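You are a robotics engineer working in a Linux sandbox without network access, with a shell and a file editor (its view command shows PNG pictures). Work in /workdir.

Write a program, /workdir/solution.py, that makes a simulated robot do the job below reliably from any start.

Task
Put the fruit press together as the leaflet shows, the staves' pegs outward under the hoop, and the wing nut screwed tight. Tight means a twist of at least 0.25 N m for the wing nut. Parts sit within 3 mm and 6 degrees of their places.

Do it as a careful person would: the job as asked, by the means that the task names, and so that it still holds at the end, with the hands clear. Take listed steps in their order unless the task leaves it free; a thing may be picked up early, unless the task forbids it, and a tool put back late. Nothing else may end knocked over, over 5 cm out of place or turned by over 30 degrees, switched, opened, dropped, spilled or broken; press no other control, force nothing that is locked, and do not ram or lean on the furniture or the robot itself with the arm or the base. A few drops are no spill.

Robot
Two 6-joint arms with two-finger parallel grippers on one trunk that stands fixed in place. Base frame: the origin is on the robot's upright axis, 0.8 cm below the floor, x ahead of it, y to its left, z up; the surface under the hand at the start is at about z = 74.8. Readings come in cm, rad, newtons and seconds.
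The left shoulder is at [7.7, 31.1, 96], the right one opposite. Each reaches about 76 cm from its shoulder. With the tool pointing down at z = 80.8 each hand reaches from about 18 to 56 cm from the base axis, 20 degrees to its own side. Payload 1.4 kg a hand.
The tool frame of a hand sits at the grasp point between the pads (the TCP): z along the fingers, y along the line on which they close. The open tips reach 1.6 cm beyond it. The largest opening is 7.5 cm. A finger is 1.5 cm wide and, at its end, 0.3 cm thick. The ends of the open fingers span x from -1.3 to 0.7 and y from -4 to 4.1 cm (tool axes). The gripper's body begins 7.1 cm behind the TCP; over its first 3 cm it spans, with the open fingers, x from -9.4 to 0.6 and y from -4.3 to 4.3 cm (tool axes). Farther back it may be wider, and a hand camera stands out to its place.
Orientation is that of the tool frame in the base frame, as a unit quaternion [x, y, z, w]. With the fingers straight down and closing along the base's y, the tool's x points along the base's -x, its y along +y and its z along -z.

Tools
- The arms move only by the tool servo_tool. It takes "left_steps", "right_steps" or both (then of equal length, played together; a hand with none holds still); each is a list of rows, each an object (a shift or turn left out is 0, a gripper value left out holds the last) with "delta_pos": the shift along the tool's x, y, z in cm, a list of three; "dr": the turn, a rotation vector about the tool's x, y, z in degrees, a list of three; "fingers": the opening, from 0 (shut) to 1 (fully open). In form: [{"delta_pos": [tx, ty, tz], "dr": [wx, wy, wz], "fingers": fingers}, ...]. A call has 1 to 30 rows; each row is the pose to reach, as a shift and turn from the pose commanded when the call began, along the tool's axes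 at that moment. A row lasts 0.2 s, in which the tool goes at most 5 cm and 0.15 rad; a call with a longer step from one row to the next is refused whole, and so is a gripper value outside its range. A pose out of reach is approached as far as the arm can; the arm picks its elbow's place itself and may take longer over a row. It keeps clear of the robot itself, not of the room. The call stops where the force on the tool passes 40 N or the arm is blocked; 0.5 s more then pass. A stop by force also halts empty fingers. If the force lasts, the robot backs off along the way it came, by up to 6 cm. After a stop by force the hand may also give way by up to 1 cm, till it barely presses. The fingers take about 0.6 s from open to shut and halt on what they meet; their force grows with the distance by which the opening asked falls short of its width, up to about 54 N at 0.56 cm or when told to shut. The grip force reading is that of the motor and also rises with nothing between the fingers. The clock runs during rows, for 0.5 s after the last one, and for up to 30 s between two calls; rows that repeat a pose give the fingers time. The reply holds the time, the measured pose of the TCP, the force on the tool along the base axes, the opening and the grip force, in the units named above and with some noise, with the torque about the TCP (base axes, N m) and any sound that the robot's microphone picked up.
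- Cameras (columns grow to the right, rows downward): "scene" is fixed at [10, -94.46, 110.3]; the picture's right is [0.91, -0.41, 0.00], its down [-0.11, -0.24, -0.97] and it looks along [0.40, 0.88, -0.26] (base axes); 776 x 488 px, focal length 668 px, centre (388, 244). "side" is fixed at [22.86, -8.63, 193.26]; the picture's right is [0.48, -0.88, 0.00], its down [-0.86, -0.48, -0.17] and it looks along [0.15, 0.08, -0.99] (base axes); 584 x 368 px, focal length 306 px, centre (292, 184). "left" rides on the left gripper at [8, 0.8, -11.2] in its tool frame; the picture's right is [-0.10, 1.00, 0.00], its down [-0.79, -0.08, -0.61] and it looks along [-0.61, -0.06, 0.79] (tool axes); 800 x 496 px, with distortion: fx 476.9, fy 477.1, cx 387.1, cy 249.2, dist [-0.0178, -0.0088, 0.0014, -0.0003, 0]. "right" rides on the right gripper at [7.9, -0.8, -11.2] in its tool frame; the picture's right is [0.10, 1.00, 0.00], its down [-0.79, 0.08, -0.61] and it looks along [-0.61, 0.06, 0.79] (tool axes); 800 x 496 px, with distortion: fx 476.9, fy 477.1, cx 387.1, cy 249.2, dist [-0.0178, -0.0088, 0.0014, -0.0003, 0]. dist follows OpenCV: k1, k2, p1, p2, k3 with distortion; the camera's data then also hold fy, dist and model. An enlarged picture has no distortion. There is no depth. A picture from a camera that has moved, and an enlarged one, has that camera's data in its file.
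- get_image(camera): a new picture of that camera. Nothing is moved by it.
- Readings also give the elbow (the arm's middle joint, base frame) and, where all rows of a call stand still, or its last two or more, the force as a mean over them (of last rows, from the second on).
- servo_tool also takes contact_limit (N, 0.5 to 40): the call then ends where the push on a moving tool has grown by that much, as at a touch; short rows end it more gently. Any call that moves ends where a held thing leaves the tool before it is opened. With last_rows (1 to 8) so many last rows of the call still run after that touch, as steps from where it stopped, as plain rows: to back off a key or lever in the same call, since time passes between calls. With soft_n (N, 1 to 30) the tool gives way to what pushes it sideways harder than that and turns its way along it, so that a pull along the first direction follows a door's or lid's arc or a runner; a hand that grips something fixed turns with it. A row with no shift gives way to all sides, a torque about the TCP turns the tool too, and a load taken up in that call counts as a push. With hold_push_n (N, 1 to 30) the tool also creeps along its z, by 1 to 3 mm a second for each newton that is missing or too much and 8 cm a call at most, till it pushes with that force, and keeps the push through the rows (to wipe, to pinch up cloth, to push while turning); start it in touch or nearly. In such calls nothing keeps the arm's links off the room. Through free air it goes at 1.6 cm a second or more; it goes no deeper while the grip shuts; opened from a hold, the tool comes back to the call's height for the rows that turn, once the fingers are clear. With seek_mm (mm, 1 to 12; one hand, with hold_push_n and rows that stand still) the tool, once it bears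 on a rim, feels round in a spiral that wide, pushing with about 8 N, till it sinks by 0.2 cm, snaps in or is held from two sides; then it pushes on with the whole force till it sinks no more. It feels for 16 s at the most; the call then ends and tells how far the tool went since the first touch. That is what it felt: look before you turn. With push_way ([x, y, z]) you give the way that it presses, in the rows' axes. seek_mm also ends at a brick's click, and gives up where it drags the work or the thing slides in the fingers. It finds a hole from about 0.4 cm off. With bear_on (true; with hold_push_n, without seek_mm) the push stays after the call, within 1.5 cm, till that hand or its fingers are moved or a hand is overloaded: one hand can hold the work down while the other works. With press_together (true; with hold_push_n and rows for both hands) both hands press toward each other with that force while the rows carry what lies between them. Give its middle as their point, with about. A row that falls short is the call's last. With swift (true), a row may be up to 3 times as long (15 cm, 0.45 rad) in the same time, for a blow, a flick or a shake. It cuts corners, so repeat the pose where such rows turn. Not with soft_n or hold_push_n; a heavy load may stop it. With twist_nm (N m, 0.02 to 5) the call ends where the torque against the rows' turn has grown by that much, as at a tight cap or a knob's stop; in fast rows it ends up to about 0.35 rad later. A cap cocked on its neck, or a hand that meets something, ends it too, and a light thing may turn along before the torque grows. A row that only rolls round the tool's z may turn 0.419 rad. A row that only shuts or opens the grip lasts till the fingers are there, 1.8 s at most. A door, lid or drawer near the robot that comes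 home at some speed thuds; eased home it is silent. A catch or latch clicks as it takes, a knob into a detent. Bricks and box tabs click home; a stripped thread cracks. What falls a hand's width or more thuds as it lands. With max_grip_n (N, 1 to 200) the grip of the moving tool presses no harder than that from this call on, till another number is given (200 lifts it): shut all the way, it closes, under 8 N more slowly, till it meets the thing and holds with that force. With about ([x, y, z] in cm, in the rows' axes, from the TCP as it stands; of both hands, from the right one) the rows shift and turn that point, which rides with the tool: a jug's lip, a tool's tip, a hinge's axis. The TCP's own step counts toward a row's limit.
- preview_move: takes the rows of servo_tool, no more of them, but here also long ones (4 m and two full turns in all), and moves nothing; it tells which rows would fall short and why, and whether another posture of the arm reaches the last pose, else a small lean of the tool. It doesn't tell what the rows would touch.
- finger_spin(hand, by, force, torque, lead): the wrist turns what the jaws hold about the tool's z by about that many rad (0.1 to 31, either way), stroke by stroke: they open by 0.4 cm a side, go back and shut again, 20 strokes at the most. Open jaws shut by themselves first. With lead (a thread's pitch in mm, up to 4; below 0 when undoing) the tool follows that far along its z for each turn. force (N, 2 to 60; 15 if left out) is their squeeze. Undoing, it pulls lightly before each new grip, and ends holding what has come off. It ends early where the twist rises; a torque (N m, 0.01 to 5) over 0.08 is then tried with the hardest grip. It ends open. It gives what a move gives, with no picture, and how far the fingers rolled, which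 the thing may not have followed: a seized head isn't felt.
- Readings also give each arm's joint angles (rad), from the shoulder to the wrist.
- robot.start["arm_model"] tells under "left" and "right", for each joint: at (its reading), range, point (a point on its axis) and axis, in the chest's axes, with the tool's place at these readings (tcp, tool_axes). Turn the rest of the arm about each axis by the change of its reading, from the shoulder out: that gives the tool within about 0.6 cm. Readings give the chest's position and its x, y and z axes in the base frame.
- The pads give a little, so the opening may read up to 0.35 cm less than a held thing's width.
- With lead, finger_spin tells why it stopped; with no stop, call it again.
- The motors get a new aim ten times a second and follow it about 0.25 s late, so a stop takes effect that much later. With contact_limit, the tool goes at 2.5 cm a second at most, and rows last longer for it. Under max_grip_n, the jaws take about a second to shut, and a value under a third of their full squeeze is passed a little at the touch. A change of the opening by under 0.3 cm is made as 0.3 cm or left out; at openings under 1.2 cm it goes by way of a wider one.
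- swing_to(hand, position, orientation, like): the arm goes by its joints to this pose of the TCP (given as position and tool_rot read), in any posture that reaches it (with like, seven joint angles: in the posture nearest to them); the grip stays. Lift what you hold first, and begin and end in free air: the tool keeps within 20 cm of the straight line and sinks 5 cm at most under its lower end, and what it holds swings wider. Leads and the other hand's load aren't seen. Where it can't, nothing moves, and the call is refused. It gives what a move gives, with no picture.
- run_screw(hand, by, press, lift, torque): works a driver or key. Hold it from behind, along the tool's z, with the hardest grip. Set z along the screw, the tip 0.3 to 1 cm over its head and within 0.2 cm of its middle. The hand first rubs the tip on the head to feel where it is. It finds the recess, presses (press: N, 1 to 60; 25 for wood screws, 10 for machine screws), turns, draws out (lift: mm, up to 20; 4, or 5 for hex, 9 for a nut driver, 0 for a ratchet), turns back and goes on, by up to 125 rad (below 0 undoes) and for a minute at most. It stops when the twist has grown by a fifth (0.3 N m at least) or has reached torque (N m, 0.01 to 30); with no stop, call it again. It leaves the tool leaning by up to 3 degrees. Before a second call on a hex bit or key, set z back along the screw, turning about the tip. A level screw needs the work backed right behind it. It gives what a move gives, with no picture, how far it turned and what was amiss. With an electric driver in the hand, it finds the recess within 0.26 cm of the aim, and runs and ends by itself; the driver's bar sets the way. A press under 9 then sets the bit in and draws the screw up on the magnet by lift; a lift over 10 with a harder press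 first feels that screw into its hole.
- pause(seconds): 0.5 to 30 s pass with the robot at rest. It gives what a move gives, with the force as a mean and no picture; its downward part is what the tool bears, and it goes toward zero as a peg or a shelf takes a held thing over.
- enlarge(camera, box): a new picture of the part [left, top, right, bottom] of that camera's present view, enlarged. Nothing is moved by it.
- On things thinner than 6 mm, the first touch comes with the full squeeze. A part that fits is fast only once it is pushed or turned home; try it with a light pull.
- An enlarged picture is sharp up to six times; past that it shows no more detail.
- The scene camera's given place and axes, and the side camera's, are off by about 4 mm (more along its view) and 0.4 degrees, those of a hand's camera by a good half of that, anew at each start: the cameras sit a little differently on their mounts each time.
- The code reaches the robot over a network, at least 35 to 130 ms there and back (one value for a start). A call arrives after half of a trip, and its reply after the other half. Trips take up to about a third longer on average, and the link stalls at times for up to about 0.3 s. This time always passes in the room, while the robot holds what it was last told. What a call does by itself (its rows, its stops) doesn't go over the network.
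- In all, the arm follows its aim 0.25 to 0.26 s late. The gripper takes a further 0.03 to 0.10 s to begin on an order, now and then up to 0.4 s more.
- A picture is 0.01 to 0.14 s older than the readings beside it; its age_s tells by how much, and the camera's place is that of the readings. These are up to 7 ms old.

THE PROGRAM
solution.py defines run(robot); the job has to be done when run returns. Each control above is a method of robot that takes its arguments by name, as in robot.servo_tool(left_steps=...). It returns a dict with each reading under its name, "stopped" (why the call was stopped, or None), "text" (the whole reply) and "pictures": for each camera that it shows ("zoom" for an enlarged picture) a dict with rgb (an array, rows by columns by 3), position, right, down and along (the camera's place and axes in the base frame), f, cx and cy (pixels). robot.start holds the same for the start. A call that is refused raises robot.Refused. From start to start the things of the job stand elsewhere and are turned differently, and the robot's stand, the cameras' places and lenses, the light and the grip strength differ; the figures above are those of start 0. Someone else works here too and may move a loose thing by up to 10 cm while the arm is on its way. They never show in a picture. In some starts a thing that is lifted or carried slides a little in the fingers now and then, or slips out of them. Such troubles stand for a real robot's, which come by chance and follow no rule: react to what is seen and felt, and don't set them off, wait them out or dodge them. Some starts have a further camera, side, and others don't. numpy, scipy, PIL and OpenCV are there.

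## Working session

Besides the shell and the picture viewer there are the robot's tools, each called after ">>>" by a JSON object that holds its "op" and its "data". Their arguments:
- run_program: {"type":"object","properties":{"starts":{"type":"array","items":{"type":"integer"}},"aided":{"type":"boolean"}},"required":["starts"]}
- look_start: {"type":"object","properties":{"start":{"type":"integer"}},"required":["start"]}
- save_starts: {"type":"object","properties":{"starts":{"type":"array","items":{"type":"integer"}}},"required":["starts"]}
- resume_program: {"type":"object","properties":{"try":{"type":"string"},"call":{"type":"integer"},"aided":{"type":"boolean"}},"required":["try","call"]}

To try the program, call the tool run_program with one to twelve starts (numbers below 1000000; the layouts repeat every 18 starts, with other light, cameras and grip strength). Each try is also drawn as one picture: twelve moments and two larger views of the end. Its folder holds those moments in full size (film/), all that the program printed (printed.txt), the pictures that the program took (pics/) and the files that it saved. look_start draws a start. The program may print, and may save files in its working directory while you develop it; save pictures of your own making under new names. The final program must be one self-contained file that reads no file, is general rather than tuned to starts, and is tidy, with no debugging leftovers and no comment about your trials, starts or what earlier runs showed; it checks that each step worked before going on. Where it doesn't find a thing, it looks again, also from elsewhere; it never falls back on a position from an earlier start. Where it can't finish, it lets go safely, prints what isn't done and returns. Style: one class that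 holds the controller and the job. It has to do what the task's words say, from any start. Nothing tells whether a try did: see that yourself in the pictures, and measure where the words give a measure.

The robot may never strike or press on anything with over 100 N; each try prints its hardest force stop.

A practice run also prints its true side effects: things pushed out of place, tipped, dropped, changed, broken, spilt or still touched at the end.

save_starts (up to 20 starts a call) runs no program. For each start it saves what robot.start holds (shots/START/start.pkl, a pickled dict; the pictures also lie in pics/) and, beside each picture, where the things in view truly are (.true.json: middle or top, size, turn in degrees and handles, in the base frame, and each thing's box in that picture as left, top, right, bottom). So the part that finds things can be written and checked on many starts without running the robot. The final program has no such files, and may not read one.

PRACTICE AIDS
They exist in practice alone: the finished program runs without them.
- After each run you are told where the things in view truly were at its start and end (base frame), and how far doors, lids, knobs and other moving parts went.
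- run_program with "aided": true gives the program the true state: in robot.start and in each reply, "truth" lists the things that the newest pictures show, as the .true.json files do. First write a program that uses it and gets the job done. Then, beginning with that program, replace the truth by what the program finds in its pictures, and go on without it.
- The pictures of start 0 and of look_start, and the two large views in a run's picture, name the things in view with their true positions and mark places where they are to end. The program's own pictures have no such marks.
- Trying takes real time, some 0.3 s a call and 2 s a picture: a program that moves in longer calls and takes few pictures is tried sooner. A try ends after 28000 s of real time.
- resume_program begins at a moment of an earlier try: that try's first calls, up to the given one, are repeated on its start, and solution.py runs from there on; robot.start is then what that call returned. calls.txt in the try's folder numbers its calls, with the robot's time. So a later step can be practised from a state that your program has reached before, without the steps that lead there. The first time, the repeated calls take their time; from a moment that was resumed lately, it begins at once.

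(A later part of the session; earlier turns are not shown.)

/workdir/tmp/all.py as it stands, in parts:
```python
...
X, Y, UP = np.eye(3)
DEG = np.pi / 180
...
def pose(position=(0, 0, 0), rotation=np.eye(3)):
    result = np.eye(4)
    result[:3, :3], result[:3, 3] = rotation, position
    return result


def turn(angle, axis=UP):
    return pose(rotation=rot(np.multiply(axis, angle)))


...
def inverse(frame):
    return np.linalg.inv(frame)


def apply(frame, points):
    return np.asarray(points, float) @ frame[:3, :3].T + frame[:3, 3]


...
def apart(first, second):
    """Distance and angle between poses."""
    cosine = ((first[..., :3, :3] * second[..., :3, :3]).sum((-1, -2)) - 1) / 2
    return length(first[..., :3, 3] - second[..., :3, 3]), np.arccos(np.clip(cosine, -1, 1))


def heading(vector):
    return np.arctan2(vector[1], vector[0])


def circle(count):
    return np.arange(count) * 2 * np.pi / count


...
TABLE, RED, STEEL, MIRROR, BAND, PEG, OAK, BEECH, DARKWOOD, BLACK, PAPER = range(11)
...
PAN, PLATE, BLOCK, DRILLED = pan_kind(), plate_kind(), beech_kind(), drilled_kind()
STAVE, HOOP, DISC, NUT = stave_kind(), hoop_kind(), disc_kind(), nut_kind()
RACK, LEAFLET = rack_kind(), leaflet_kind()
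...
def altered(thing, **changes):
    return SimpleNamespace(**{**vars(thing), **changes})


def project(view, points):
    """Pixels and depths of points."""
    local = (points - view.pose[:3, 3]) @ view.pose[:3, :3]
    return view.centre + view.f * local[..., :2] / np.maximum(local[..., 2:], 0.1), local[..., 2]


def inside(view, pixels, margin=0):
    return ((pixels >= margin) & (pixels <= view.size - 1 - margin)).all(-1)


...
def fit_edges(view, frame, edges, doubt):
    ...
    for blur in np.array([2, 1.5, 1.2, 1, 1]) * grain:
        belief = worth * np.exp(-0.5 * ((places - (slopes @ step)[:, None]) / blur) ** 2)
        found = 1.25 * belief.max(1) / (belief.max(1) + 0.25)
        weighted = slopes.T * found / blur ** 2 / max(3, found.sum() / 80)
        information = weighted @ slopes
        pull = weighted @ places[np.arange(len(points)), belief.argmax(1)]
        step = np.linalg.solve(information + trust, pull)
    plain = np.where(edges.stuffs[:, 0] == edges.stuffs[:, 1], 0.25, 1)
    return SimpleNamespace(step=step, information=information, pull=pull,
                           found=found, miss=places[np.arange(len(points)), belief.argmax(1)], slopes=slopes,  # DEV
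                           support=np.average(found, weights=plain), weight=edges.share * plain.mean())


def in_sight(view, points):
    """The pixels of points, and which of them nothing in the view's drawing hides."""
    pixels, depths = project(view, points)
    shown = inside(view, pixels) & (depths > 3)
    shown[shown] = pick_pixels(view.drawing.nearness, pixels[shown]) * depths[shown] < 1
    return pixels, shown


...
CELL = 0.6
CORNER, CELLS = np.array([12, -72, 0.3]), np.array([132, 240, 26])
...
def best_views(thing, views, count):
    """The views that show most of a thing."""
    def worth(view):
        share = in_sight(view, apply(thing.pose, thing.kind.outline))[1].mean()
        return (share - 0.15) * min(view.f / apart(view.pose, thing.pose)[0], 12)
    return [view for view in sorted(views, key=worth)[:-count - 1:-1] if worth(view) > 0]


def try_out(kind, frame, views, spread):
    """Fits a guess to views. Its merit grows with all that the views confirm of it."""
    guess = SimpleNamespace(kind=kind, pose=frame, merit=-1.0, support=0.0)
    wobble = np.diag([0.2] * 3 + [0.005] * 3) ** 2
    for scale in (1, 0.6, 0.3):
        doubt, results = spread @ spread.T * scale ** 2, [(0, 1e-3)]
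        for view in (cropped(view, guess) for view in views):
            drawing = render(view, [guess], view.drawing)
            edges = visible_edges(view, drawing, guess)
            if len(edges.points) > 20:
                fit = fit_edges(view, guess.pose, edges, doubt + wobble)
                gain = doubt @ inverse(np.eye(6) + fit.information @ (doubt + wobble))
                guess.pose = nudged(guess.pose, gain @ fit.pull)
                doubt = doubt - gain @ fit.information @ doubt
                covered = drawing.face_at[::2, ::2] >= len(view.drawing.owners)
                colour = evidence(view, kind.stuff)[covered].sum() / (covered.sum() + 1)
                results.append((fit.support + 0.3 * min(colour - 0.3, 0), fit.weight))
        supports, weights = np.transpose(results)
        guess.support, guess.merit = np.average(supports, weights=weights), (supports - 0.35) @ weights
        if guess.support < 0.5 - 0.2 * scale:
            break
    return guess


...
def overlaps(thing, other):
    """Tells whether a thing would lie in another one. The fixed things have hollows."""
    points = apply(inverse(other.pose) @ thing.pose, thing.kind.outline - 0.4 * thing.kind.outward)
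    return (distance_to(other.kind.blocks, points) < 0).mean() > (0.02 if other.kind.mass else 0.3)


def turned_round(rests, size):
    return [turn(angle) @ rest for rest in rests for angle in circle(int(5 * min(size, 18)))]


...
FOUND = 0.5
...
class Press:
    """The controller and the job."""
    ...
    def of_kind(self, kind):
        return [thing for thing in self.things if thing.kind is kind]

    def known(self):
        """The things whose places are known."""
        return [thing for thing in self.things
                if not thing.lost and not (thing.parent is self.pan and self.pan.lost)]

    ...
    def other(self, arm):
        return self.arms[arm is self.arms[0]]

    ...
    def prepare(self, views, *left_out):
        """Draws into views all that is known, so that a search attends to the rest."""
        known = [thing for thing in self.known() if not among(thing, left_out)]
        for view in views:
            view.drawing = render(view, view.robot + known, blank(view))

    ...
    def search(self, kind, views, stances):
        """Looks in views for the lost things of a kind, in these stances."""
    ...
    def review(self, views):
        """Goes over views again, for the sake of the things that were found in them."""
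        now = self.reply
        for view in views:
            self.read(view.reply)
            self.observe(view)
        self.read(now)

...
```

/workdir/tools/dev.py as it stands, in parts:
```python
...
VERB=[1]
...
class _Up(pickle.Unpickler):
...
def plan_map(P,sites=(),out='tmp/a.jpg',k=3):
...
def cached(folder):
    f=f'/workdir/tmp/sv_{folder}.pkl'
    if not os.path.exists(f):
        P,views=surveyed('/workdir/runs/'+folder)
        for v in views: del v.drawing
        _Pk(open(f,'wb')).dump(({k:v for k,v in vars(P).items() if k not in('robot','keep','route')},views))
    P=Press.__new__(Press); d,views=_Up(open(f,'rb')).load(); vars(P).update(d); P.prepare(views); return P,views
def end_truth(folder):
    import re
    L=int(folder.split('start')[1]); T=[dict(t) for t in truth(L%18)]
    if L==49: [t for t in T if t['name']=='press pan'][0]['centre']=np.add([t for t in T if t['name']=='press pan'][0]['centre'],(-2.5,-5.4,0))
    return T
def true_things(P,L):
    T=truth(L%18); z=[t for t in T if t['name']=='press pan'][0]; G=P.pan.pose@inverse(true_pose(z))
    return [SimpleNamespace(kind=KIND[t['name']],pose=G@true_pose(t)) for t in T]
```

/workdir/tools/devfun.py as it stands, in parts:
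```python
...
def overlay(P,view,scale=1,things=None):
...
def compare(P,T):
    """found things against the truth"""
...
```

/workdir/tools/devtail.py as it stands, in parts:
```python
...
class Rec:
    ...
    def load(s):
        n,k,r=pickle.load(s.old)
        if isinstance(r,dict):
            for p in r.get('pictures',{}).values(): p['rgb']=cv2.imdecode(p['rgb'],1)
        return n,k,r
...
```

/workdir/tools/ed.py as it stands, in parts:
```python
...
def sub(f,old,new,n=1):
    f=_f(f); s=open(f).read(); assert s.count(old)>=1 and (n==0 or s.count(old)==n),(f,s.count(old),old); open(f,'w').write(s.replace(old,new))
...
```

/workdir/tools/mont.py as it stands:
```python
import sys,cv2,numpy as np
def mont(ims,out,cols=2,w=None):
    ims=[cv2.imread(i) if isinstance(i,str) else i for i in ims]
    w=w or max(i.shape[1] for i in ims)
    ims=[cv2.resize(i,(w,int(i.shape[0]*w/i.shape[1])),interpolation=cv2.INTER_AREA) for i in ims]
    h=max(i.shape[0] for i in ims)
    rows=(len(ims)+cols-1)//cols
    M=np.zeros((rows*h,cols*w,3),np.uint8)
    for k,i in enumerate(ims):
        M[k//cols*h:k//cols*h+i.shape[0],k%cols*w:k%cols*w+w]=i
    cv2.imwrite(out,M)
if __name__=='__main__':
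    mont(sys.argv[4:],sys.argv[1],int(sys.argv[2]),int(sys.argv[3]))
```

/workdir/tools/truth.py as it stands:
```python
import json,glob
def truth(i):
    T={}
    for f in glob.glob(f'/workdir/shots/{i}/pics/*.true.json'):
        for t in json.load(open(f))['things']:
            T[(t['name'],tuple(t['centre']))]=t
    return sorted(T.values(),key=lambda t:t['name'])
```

```bash
cd /workdir && cat tools/devfun.py tools/devtail.py; cat exp/r1.py exp/x4.py; df -h /workdir | tail -1; du -sh runs
```

```text
KIND={'press pan':PAN,'oak stave':STAVE,'steel hoop':HOOP,'half plate':PLATE,'beech block':BLOCK,'drilled block':DRILLED,'iron disc':DISC}
def true_pose(t):
    P=pose(t['centre'])@turn(t['yaw']*DEG); k=KIND[t['name']]
    return P@pose((0,1.3,-7.5) if k is PAN else (0,.45,0) if k is STAVE else PLATE_MIDDLE-(0,2.6,1.8) if k is PLATE else (0,0,0))
def start(i): return pickle.load(open(f'/workdir/shots/{i}/start.pkl','rb'))
def overlay(P,view,scale=1,things=None):
    im=cv2.cvtColor(view.image,cv2.COLOR_RGB2BGR)
    im=cv2.resize(im,None,fx=scale,fy=scale,interpolation=cv2.INTER_CUBIC)
    B=things or P.scenery(view.camera.parent)+P.arms; d=render(view,B,blank(view))
    for b in B:
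        e=visible_edges(view,d,b); f=getattr(b,'fit',None); px=project(view,apply(b.pose,e.points))[0]
        c=(255,255,0) if f and f.support>FOUND else (255,0,255) if f else (0,200,255)
        for p in px: cv2.circle(im,tuple(np.rint(((p+.5)*scale-.5)*16).astype(int)),10,c,-1,cv2.LINE_AA,4)
        if f and len(px): cv2.putText(im,'%d/%d'%(f.support*100,f.weight*100),tuple((px.mean(0)*scale).astype(int)),0,.45,(255,255,255),1,cv2.LINE_AA)
    return im

def compare(P,T):
    """found things against the truth"""
    z=[t for t in T if t['name']=='press pan'][0]; G=true_pose(z)@inverse(P.pan.pose); out=[]
    for t in T:
        c=[b for b in P.things if b.kind is KIND[t['name']] and not b.lost]
        if not c: out.append(t['name']+' MISSING'); continue
        b=min(c,key=lambda b:apart(G@b.pose,true_pose(t))[0]); d,a=apart(G@b.pose@b.kind.twins,true_pose(t))
        out.append('%s %.1f/%d'%(b.kind.name[:2],d[0],a.min()/DEG)+('!!!' if d[0]>1 or a.min()>.3 else ''))
    return ' '.join(out)+' lost:'+str([b.kind.name for b in P.things if b.lost])

# ---------------- development hooks
import sys,os,pickle,time,copy
sys.path.insert(0,'/workdir/tools')
np.set_printoptions(precision=3,suppress=True,linewidth=200)
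exec(open('/workdir/tools/devfun.py').read())
_log=open('log.txt','a'); _n=[0]; _tr=[]; _T0=time.time()
def _note(s,*a,level=1):
    line='[%d|%d|%d] '%(s.reply['t'],s.robot.n,_n[0])+' '.join(str(x) for x in a)
    print(line,file=_log,flush=True)
    if level==0: print(line)
def _debug(s,v):
    os.makedirs('dbg',exist_ok=True); _n[0]+=1
    cv2.imwrite('dbg/%03d.jpg'%_n[0],overlay(s,v),[cv2.IMWRITE_JPEG_QUALITY,80])
def _trace(s,arm,chunk):
    r=s.reply; h=arm.name
    with open('trace.pkl','ab') as f: pickle.dump(dict(h=h,t=r['t'],chunk=chunk,q=arm.joints,F=r.get(h+'_mean force') or r[h+'_contact_force'],M=r[h+'_moment'],w=r[h+'_width'],g=r[h+'_grasp_force'],load=arm.load.kind.name if arm.load else None),f)
Press.note=_note; Press.debug=_debug; Press.trace=_trace; Press.keep=lambda s,*a:None
class Rec:
    """records all replies so that a run can be replayed offline, or fast-forwarded on resume"""
    def __init__(s,robot,replay=None,upto=0):
        s.r=robot; s.n=0; s.Refused=robot.Refused if robot else KeyError; s.old=open(replay,'rb') if replay else None; s.upto=upto
        s.f=open('rec.pkl','wb') if robot else None
        s.start=s.load()[2] if replay else robot.start; s.save('start',{},s.start); s.truth=s.start.get('truth')
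    def load(s):
        n,k,r=pickle.load(s.old)
        if isinstance(r,dict):
            for p in r.get('pictures',{}).values(): p['rgb']=cv2.imdecode(p['rgb'],1)
        return n,k,r
    def save(s,n,k,r):
        if not s.f: return
        if isinstance(r,dict): r={**r,'pictures':{c:{**p,'rgb':cv2.imencode('.png',np.asarray(p['rgb']))[1]} for c,p in (r.get('pictures') or {}).items()}}
        pickle.dump((n,k,r),s.f); s.f.flush()
    def __getattr__(s,name):
        def f(**k):
            if s.old and s.n<s.upto:
                n,k0,r=s.load(); assert n==name,(s.n,n,name)
            else:
                try: r=getattr(s.r,name)(**k)
                except s.Refused as e: r=str(e)
            s.n+=1; s.save(name,k,r)
            if isinstance(r,str): raise s.Refused(r)
            return r
        return f
def run(robot):
    P=Press(Rec(robot))
    try: (experiment if 'experiment' in globals() else Press.work)(P)
    except Exception:
        import traceback; P.note(traceback.format_exc()[-500:],level=0)
    finally: P.note('END real',round(time.time()-_T0),'cpu',round(time.process_time()),level=0)
_KINDS=[PAN,PLATE,BLOCK,DRILLED,STAVE,HOOP,DISC,NUT,RACK,LEAFLET]
class _Pk(pickle.Pickler):
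    def persistent_id(s,o): return next((k.name for k in _KINDS if k is o),None) if type(o) is SimpleNamespace else None
class _Up(pickle.Unpickler):
    def persistent_load(s,n): return next(k for k in _KINDS if k.name==n)
def _keep(s,name,extra=None):
    if name=='survey': return
    if name=='look': extra=[altered(v,drawing=None) for v in extra]
    os.makedirs('st',exist_ok=True)
    with open('st/%d.pkl'%s.robot.n,'wb') as f: _Pk(f).dump(({k:v for k,v in vars(s).items() if k!='robot'},extra))
    s.note('CHECKPOINT',name,s.robot.n)
Press.keep=_keep
def resume(P,path):
    d,extra=_Up(open(path,'rb')).load(); vars(P).update(d); return extra
if 'RESUME' in open('/workdir/tmp/resume.txt').read():
    def run(robot):
        _,folder,n=open('/workdir/tmp/resume.txt').read().split()
        R=Rec(robot); R.n=int(n); now=R.start
        R.start=Rec(None,'/workdir/runs/%s/rec.pkl'%folder).start; R.f.seek(0); R.f.truncate(); R.save('start',{},R.start)
        P=Press(R); P.extra=resume(P,'/workdir/runs/%s/st/%s.pkl'%(folder,n))
        print('resumed',[np.subtract(now[h+'_position'],P.reply[h+'_position']).round(2) for h in('left','right')] if 'left_position' in now else 'pic')
        try: resumed(P)
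        except Exception:
            import traceback; P.note(traceback.format_exc()[-500:],level=0)
        finally: P.note('END real',round(time.time()-_T0),'cpu',round(time.process_time()),level=0)
def resumed(P):
    if P.extra:
        c,seat=P.extra
        if P.insert(c,seat): P.release(c,P.pan); P.note('LEFT',(P.offset(c.thing,seat)*[1,1,1,57,57,57]).round(2),level=0)
    for seats in LEAFLET_STEPS:
        P.keep("before " + seats[0].kind.name); P.install(seats)
    P.keep('before nut')
del LEAFLET_STEPS[3:5]
/dev/vda        252G  4.4G   77G   6% /
2.3G	runs
```

```bash
cd /workdir && cat > tmp/t.py <<'E'
from dev import *
f=sys.argv[1]
P,views=cached(f); t=time.time()
VERB[0]=2
import io,contextlib
b=io.StringIO()
with contextlib.redirect_stdout(b):
    for kind in (RACK, LEAFLET, STAVE, DRILLED, BLOCK, PLATE, HOOP, DISC, NUT, RACK): P.search(kind,views,turned_round(kind.rests[:1],kind.size))
open(f'tmp/log_{f}.txt','w').write(b.getvalue())
VERB[0]=1
print(f,compare(P,end_truth(f)))
L=int(f.split('start')[1])
for t in true_things(P,L):
    if t.kind is STAVE: print('true',t.pose[:3,3].round(1),round(heading(t.pose[:,0])/DEG))
for t in P.of_kind(STAVE)+P.of_kind(RACK): print(t.kind.name,t.lost,t.pose[:3,3].round(1),round(heading(t.pose[:,0])/DEG),np.round(getattr(t,'support',0),2))
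for v in views: del v.drawing
_Pk=sys.modules['dev']._Pk
_Pk(open(f'tmp/fd_{f}.pkl','wb')).dump(({k:v for k,v in vars(P).items() if k not in('robot','keep','route')},views))
E
(./py tmp/t.py 022_start47 > tmp/o1.txt; ./py tmp/t.py 022_start53 >> tmp/o1.txt) & ./py tmp/t.py 022_start52 > tmp/o2.txt; wait; cat tmp/o1.txt tmp/o2.txt
```

```text
022_start47 be 0.2/1 be 0.3/1 dr 0.1/0 ha 0.2/0 ha 0.3/0 di 0.2/2 st 7.1/96!!! st 0.2/0 st 0.3/0 st 0.6/0 st 0.4/0 st 0.4/1 st 0.5/0 st 0.1/0 pa 0.0/0 ho 0.3/1 lost:['stave']
true [27.9 40.8  5. ] 54
true [67.4  4.8  5. ] -93
true [30.9  7.8  5. ] -38
true [49.9 46.4  5. ] -85
true [43.4 43.1  5. ] 109
true [27.7 33.8  5. ] -44
true [36.4 49.   5. ] 166
true [61.6  0.6  5. ] 122
stave False [30.8  7.5  5.1] -38 [0.83 1.79]
stave False [43.  43.1  5. ] 109 [0.81 1.61]
stave False [67.2  5.   5.1] -93 [0.71 1.41]
stave False [61.6  0.7  5.1] 122 [0.77 1.4 ]
stave False [27.4 33.7  4.9] -43 [0.79 1.33]
stave False [49.3 46.3  5.1] -85 [0.74 1.11]
stave False [35.9 48.9  5. ] 166 [0.74 0.83]
stave True [0. 0. 0.] 0 0
rack False [37.2 25.1 -0. ] 95 [0.8  0.42]
022_start53 be 0.1/0 be 0.1/0 dr 0.2/0 ha 0.1/0 ha 0.2/0 di 0.2/4 st 0.5/1 st 0.2/0 st 0.2/0 st 7.5/176!!! st 0.1/0 st 0.1/1 st 0.1/0 st 0.1/0 pa 0.0/0 ho 0.2/0 lost:[]
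true [31.2 55.2  5. ] -123
true [38.9 58.6  5. ] -147
true [28.9 34.8  5. ] 137
true [27. 42.  5.] -39
true [50.2 35.5  5. ] 158
true [48.3 53.   5. ] -77
true [50.1 45.8  5. ] -45
true [30.3 16.6  5. ] 3
stave False [50.2 45.9  4.9] -46 [0.81 1.79]
stave False [50.4 35.5  5. ] 158 [0.85 1.72]
stave False [48.4 53.1  4.9] -75 [0.75 1.51]
stave False [30.3 16.6  5. ] 4 [0.76 1.46]
stave False [39.  58.7  4.9] -147 [0.74 1.37]
stave False [29.1 34.8  5. ] 138 [0.75 1.  ]
stave False [31.6 54.2  5.1] -123 [0.82 0.9 ]
stave False [31.3 55.5  4.7] -123 [0.82 0.93]
rack False [36.4 40.2 -0. ] 96 [0.84 0.35]
022_start52 be 0.1/1 be 0.2/1 dr 0.2/0 ha 0.2/0 ha 0.4/0 di 0.1/1 st 0.7/1 st 0.3/165!!! st 0.4/1 st 0.3/0 st 0.5/0 st 0.2/0 st 0.1/0 st 0.3/1 pa 0.0/0 ho 0.4/0 lost:[]
true [33.6 40.6  5. ] -80
true [31.3 14.4  5. ] 15
true [29.2 22.3  5. ] 115
true [34.3 -0.6  5. ] -137
true [41.  32.5  5.4] -85
true [57.8  8.5  5. ] 106
true [44.4  7.4  5. ] 0
true [31.9  6.3  5. ] -35
stave False [44.3  7.3  5. ] 1 [0.81 1.76]
stave False [57.9  8.4  5.1] 106 [0.8  1.68]
stave False [31.7  6.1  5. ] -34 [0.71 1.38]
stave False [34.1 -0.8  5. ] -137 [0.72 1.09]
stave False [40.6 32.4  5.5] -86 [0.66 1.09]
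stave False [28.9 22.   5. ] 116 [0.61 0.73]
stave False [31.1 14.2  5. ] -179 [0.56 0.72]
stave False [32.8 40.5  5. ] -79 [0.59 0.62]
rack False [38.1 22.8 -0.1] -85 [0.79 0.27]
```

```bash
cd /workdir && cat >> tools/dev.py <<'E'
def found(folder):
    P=Press.__new__(Press); d,views=_Up(open(f'/workdir/tmp/fd_{folder}.pkl','rb')).load(); vars(P).update(d); P.prepare(views); return P,views
def crops(P,views,point,things,out='tmp/a.jpg',r=14,cols=6,w=260):
    ims=[]
    for k,v in enumerate(views):
        px,d=project(v,np.array(point,float))
        if d<3 or not inside(v,px,-30): continue
        im=overlay(P,v,1,things); h=int(r*v.f/d); im=cv2.getRectSubPix(im,(2*h,2*h),tuple(map(float,np.clip(px,0,v.size-1))))
        im=cv2.resize(im,(w,w),interpolation=cv2.INTER_CUBIC); cv2.putText(im,str(k),(5,20),0,.7,(255,255,255),2); ims.append(im)
    while len(ims)%cols: ims.append(np.zeros((w,w,3),np.uint8))
    cv2.imwrite(out,np.vstack([np.hstack(ims[i:i+cols]) for i in range(0,len(ims),cols)]))
E
cat > tmp/t2.py <<'E'
from dev import *
f=sys.argv[1]; P,views=found(f); L=int(f.split('start')[1])
crops(P,views,eval(sys.argv[2]),[altered(t,fit=None) for t in P.known()],r=12,cols=5,w=330)
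E
./py tmp/t2.py 022_start47 "(27.9,40.8,5)"; grep -n "guess.*stave" tmp/log_022_start47.txt | tail -22
```

```text
44:  guess stave [30.6  6.5  5.5] -17 [-0.  0.  1.] 0.44 0.37
45:  guess stave [49.8 48.6  4.7] -100 [0. 0. 1.] 0.51 0.32
46:  guess stave [36.1 49.3  5. ] -45 [ 0. -0.  1.] 0.48 0.3
47:  guess stave [36.  49.3  4.8] -45 [0. 0. 1.] 0.48 0.29
48:  guess stave [27.  36.1  4.7] 61 [-0. -0.  1.] 0.42 0.2
49:  guess stave [28.1 31.9  4.9] 95 [-0.  0.  1.] 0.37 0.08
50:  guess stave [63.6  0.1  5.2] -158 [-0.  0.  1.] 0.36 0.03
51:  guess stave [36.7 48.9  4.8] 54 [-0.  0.  1.] 0.32 -0.07
52:  guess stave [51.9 48.3  4.1] 10 [ 0. -0.  1.] 0.31 -0.09
53:  guess stave [36.9 49.3  5.2] -126 [ 0. -0.  1.] 0.29 -0.12
54:  guess stave [35.2 47.7  5.2] 42 [-0.  0.  1.] 0.29 -0.14
55:  guess stave [30.3  9.8  5. ] 63 [ 0. -0.  1.] 0.27 -0.29
56:  guess stave [44.3 42.1  5. ] 165 [-0.  0.  1.] 0.24 -0.42
57:  guess stave [30.8  7.6  5.1] -40 [ 0. -0.  1.] 0.71 0.47
58:  guess stave [30.8  7.6  5. ] 140 [-0.  0.  1.] 0.63 0.44
59:  guess stave [67.3  5.   5. ] -94 [-0.  0.  1.] 0.76 0.16
60:  guess stave [67.3  5.   5. ] 86 [0. 0. 1.] 0.75 0.14
61:  guess stave [26.8 35.9  4.8] 85 [-0.  0.  1.] 0.5 0.07
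62:  guess stave [49.9 48.1  4.5] 92 [-0.  0.  1.] 0.0 -0.0
63:  guess stave [36.  48.9  5. ] -12 [-0.  0.  1.] 0.31 -0.02
64:  guess stave [43.3 43.7  4.8] 73 [ 0. -0.  1.] 0.25 -0.07
65:  guess stave [ 42.1 -54.4   4.8] -172 [-0. -0.  1.] 0.09 -0.92
```

View /workdir/tmp/a.jpg

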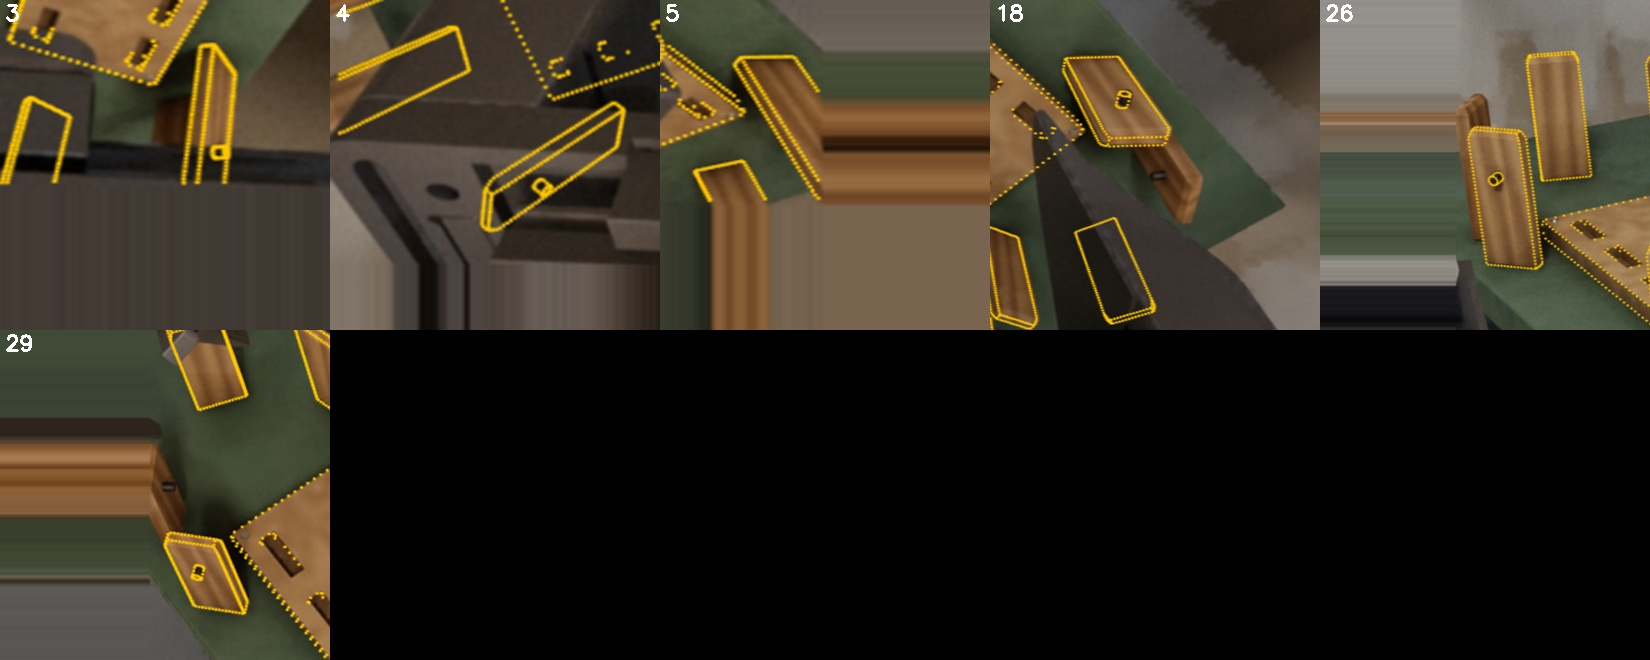

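```bash
cd /workdir && grep -h "turn st" tmp/log_022_start*.txt | tr '\n' ' '; ./py tmp/t2.py 022_start52 "(31.3,14.4,5)"
```

```text
  turn stave [2.83 2.41]   turn stave [2.23 2.04]   turn stave [2.4  1.94]   turn stave [2.44 2.2 ]   turn stave [1.41 1.2 ]   turn stave [1.39 1.2 ]   turn stave [0.89 0.8 ]   turn stave [2.77 2.27]   turn stave [2.93 2.71]   turn stave [2.02 1.62]   turn stave [1.73 1.45]   turn stave [1.94 1.53]   turn stave [0.7  0.65]   turn stave [1.12 1.03]   turn stave [0.87 0.75]   turn stave [2.78 2.25]   turn stave [3.12 2.79]   turn stave [2.   1.76]   turn stave [1.95 1.64]   turn stave [2.01 2.15]   turn stave [1.29 1.14]   turn stave [0.91 0.83]   turn stave [0.93 0.86] 
```

View /workdir/tmp/a.jpg

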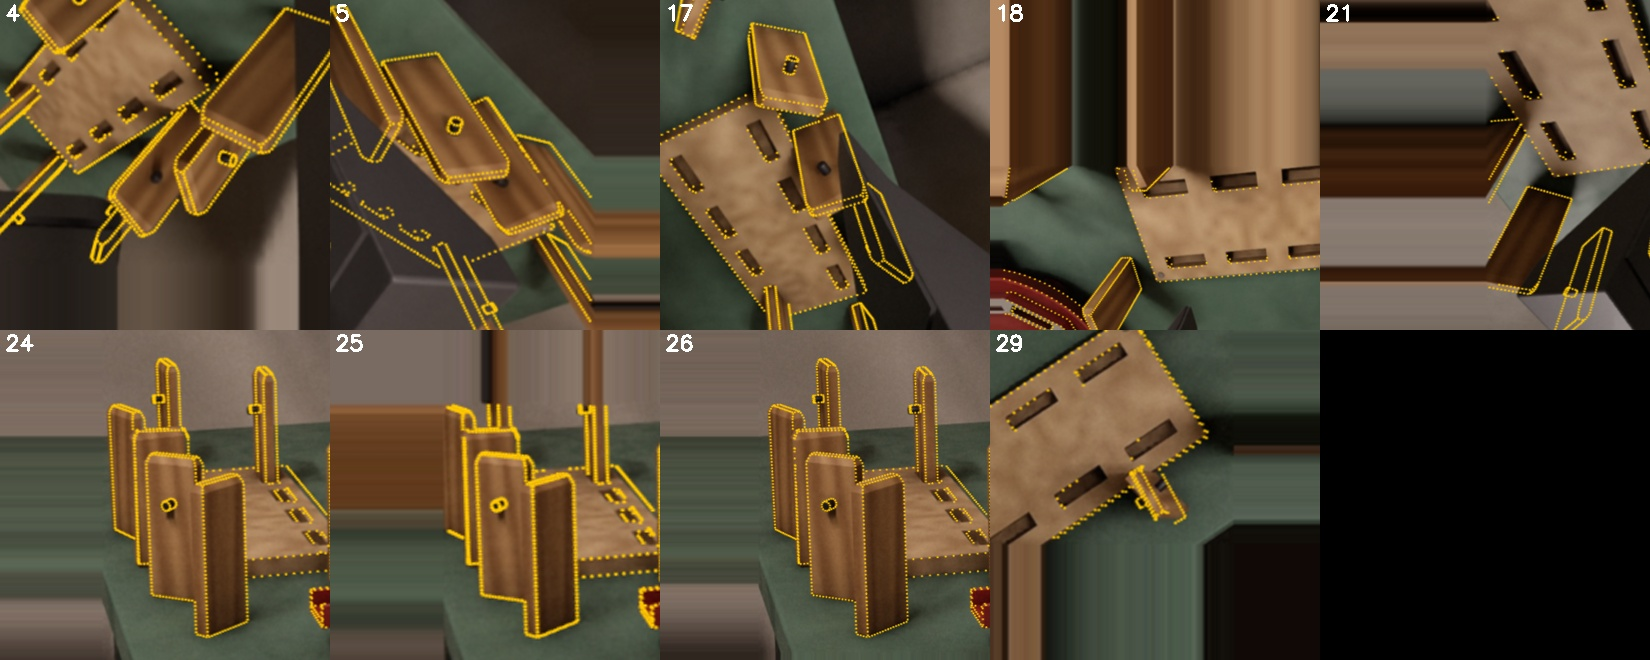

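```bash
cd /workdir && cat tools/ed.py; cat > tmp/e.py <<'E'
from ed import *
sub('d','''    return SimpleNamespace(step=step, information=information, pull=pull,
''','''    peg = (found - 0.4) @ (edges.own & (edges.stuffs == PEG)).any(1) / 20
    return SimpleNamespace(step=step, information=information, pull=pull, peg=peg,
''')
sub('d',"results = spread @ spread.T * scale ** 2, [(0, 1e-3)]","results = spread @ spread.T * scale ** 2, [(0, 1e-3, 0)]")
sub('d',"min(colour - 0.3, 0), fit.weight))","min(colour - 0.3, 0), fit.weight, fit.peg))")
sub('d',"        supports, weights = np.transpose(results)\n","        supports, weights, pegs = np.transpose(results)\n        guess.peg = pegs @ (supports > FOUND)\n        guess.pegs = pegs[1:] * (supports[1:] > FOUND)  # DEV\n")
sub('d','''    points = apply(inverse(other.pose) @ thing.pose, thing.kind.outline - 0.4 * thing.kind.outward)
''','''    if thing.kind is other.kind and apart(thing.pose, other.pose)[0] < 2:
        return True
    points = apply(inverse(other.pose) @ thing.pose, thing.kind.outline - 0.4 * thing.kind.outward)
''')
E
./py tmp/e.py
cat > tmp/t3.py <<'E'
from dev import *
_Pk=sys.modules['dev']._Pk
for f in sys.argv[1:]:
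    P,views=cached(f)
    for kind in (RACK, LEAFLET, STAVE, DRILLED, BLOCK, PLATE, HOOP, DISC, NUT, RACK): P.search(kind,views,turned_round(kind.rests[:1],kind.size))
    P.review(views)
    for v in views: del v.drawing
    _Pk(open(f'tmp/fd_{f}.pkl','wb')).dump(({k:v for k,v in vars(P).items() if k not in('robot','keep','route')},views))
    c=compare(P,end_truth(f)); print(f,[w for w in c.split() if '!' in w or 'MISS' in w],c[c.index('lost'):])
    for t in P.of_kind(STAVE):
        if t.lost: continue
        P.prepare(views,t); vs=best_views(t,views,9)
        g=[try_out(STAVE,t.pose@turn(a),vs,np.diag([0.3, 0.3, 0.2, 0.02, 0.02, 0.15])) for a in circle(2)]
        print('   %.2f  dm %.2f dp %.2f'%(g[0].support,g[0].merit-g[1].merit,g[0].peg-g[1].peg),g[0].pegs.round(1),g[1].pegs.round(1),flush=True)
E
./py tmp/t3.py 022_start{36,38,39,41,44,45,47,49} > tmp/o1.txt & ./py tmp/t3.py 022_start{50,51,52,53} 018_start{19,24} 019_start{4,10} > tmp/o2.txt; wait; cat tmp/o1.txt tmp/o2.txt | awk '/start/{printf "\n%s ",$0} /dm/{printf "(%s %s) ",$3,$5}'; echo; grep -A8 start52 tmp/o2.txt
```

```text
"""tiny edit helper: sub(file, old, new), between(file, start, end, new)"""
import glob
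def _f(f): return glob.glob(f'/workdir/src/{f}*.py')[0] if len(f)<3 else f
def sub(f,old,new,n=1):
    f=_f(f); s=open(f).read(); assert s.count(old)>=1 and (n==0 or s.count(old)==n),(f,s.count(old),old); open(f,'w').write(s.replace(old,new))
def between(f,a,b,new):
    f=_f(f); s=open(f).read(); assert s.count(a)==1,(f,s.count(a),a); i=s.index(a); j=s.index(b,i+1) if b else len(s); open(f,'w').write(s[:i]+new+s[j:])

022_start36 [] lost:[] (0.52 4.75) (0.38 3.28) (0.28 3.67) (0.39 3.89) (0.43 4.04) (0.19 1.65) (0.28 2.31) (0.60 5.03) 
022_start38 [] lost:[] (0.43 3.80) (0.46 4.63) (0.33 2.93) (0.46 4.85) (0.28 3.02) (0.22 2.30) (0.05 0.67) (0.03 0.26) 
022_start39 [] lost:[] (0.57 5.18) (0.39 3.49) (0.53 4.44) (0.34 3.69) (0.41 3.73) (0.23 2.64) (0.16 1.54) (0.17 1.57) 
022_start41 [] lost:[] (0.25 2.62) (0.42 4.44) (0.33 2.80) (0.23 2.23) (0.40 3.50) (0.45 4.05) (0.07 0.75) (0.06 0.47) 
022_start44 [] lost:[] (0.56 4.69) (0.52 4.88) (0.33 3.63) (0.51 4.67) (0.29 2.95) (0.23 2.23) (0.27 3.48) (0.08 1.02) 
022_start45 [] lost:[] (0.45 4.28) (0.41 4.53) (0.37 3.64) (0.30 2.76) (0.25 2.60) (0.22 2.27) (0.05 0.91) (0.09 1.21) 
022_start47 ['7.2/96!!!'] lost:['stave'] (0.39 3.55) (0.19 2.49) (0.40 3.76) (0.24 3.12) (0.21 1.69) (0.26 2.10) (0.10 1.17) 
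022_start49 [] lost:[] (0.45 4.12) (0.52 4.89) (0.55 4.48) (0.49 4.59) (0.46 4.40) (0.48 4.34) (0.11 1.54) (0.16 1.42) 
022_start50 [] lost:[] (0.47 4.36) (0.54 4.90) (0.47 4.61) (0.21 1.96) (0.37 3.48) (0.18 1.66) (0.19 2.43) (0.09 1.20) 
022_start51 [] lost:[] (0.09 1.29) (0.28 2.55) (0.22 1.92) (0.26 2.15) (0.13 1.14) (0.19 1.75) (0.12 1.23) (0.05 0.62) 
022_start52 ['0.2/178!!!'] lost:[] (0.50 4.75) (0.22 2.65) (0.39 4.05) (0.28 3.17) (0.47 4.29) (0.08 0.40) (-0.19 -1.66) (0.20 1.35) 
022_start53 ['7.5/176!!!'] lost:[] (0.52 4.89) (0.37 3.72) (0.26 2.64) (0.31 2.74) (0.15 1.81) (0.16 1.52) (0.10 0.97) (0.00 0.00) 
018_start19 [] lost:[] (0.44 4.23) (0.31 2.85) (0.32 3.20) (0.39 4.17) (0.26 2.35) (0.20 1.93) (0.16 1.53) (0.18 1.99) 
018_start24 [] lost:[] (0.37 3.81) (0.50 4.84) (0.23 2.08) (0.33 3.52) (0.26 2.53) (0.31 3.19) (0.35 3.52) (0.35 3.57) 
019_start4 [] lost:[] (0.53 4.80) (0.35 3.82) (0.47 4.33) (0.23 2.54) (0.42 4.36) (0.30 2.45) (0.15 1.59) (0.09 0.88) 
019_start10 [] lost:[] (0.56 5.11) (0.58 5.33) (0.17 1.88) (0.13 1.35) (0.31 2.88) (0.50 4.42) (0.13 1.21) (0.09 1.50) 
022_start52 ['0.2/178!!!'] lost:[]
   0.81  dm 0.50 dp 4.75 [0.  0.6 0.6 0.6 0.5 0.3 0.5 0.1 0.6] [-0.4  0.   0.   0.   0.  -0.  -0.1 -0.4  0. ]
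   0.84  dm 0.22 dp 2.65 [0.  0.5 0.  0.  0.  0.  0.  0.  0. ] [-0.1  0.  -0.2 -0.3 -0.3 -0.3 -0.3 -0.4 -0.3]
   0.79  dm 0.39 dp 4.05 [0.5 0.6 0.  0.7 0.7 0.6 0.  0.6 0. ] [ 0.   0.  -0.4  0.   0.   0.   0.   0.   0. ]
   0.82  dm 0.28 dp 3.17 [0.  0.  0.2 0.  0.  0.  0.3 0.  0. ] [-0.4 -0.4 -0.4 -0.3 -0.1 -0.4 -0.2  0.  -0.4]
   0.78  dm 0.47 dp 4.29 [0.6 0.  0.6 0.4 0.4 0.5 0.5 0.4 0.3] [ 0.  -0.4  0.1 -0.1 -0.1 -0.1 -0.   0.  -0.1]
   0.78  dm 0.08 dp 0.40 [0. 0. 0. 0.] [-0.1 -0.2 -0.1  0.  -0. ]
   0.75  dm -0.19 dp -1.66 [0.1 0.  0.  0.  0.  0.  0.  0.  0. ] [0.4 0.6 0.5 0.2 0.  0.  0.  0.  0. ]
   0.79  dm 0.20 dp 1.35 [0.  0.2 0.4 0.4 0.  0.  0.  0. ] [-0.1  0.  -0.1 -0.1 -0.1  0.   0. ]
```

```bash
cd /workdir && cat > tmp/t4.py <<'E'
from dev import *
ims=[]
for f in sorted(glob.glob('tmp/fd_*.pkl')):
    f=f[7:-4]; P,views=found(f)
    print(f,' '.join('%s(%d,%d)%d/%.1f'%(t.kind.name[:3],*t.pose[:2,3],t.support[0]*100,t.support[1]) for t in P.things[1:] if not t.lost and (t.support[0]<.68 or t.support[1]<.7)))
    spots=CORNER + CELL * np.moveaxis(np.indices((*CELLS[:2], 1)), 0, -1)[:, :, 0]+4*UP
    seen=sum(in_sight(v,spots)[1].astype(int) for v in views if v.camera.parent)
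    im=plan_map(P,out=None,k=2).copy(); s=cv2.resize(seen.astype(np.uint8),None,fx=2,fy=2,interpolation=0)[::-1,::-1]
    im=(im*(0.4+0.15*np.minimum(s,4))[...,None]).astype(np.uint8); cv2.putText(im,f,(5,15),0,.5,(255,255,255)); ims.append(im)
cv2.imwrite('tmp/a.jpg',np.vstack([np.hstack(ims[i:i+4]) for i in range(0,16,4)]))
E
./py tmp/t4.py
```

```text
018_start19 rac(44,18)82/0.3
018_start24 rac(34,29)81/0.4
019_start10 rac(31,26)67/0.3 lea(66,-1)74/0.6 sta(20,29)62/0.9 sta(27,44)63/0.8
019_start4 rac(32,18)68/0.3 sta(25,29)59/0.9
022_start36 rac(39,27)66/0.3
022_start38 rac(35,19)62/0.2 hoo(56,24)62/0.9 sta(32,37)72/0.6 sta(25,30)54/0.2
022_start39 rac(38,35)70/0.3
022_start41 rac(33,21)69/0.3 sta(23,30)64/0.4
022_start44 rac(35,31)57/0.2 hoo(48,37)67/1.1 win(28,-25)59/0.6 sta(65,25)67/1.4
022_start45 rac(34,21)71/0.3
022_start47 rac(37,24)80/0.4 lea(77,-8)67/0.7
022_start49 rac(36,39)70/0.3 sta(28,37)60/0.9
022_start50 rac(32,32)65/0.3 hoo(49,36)66/1.0
022_start51 rac(37,31)75/0.3 hal(33,-36)67/0.6 sta(32,4)65/1.0 sta(46,49)67/0.9 sta(29,16)66/0.8 sta(34,45)76/0.7 sta(26,43)75/0.3
022_start52 rac(37,22)78/0.3 sta(40,32)65/1.1 sta(28,22)60/0.7 sta(31,14)56/0.7 sta(33,40)58/0.6
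022_start53 rac(36,40)83/0.4
```

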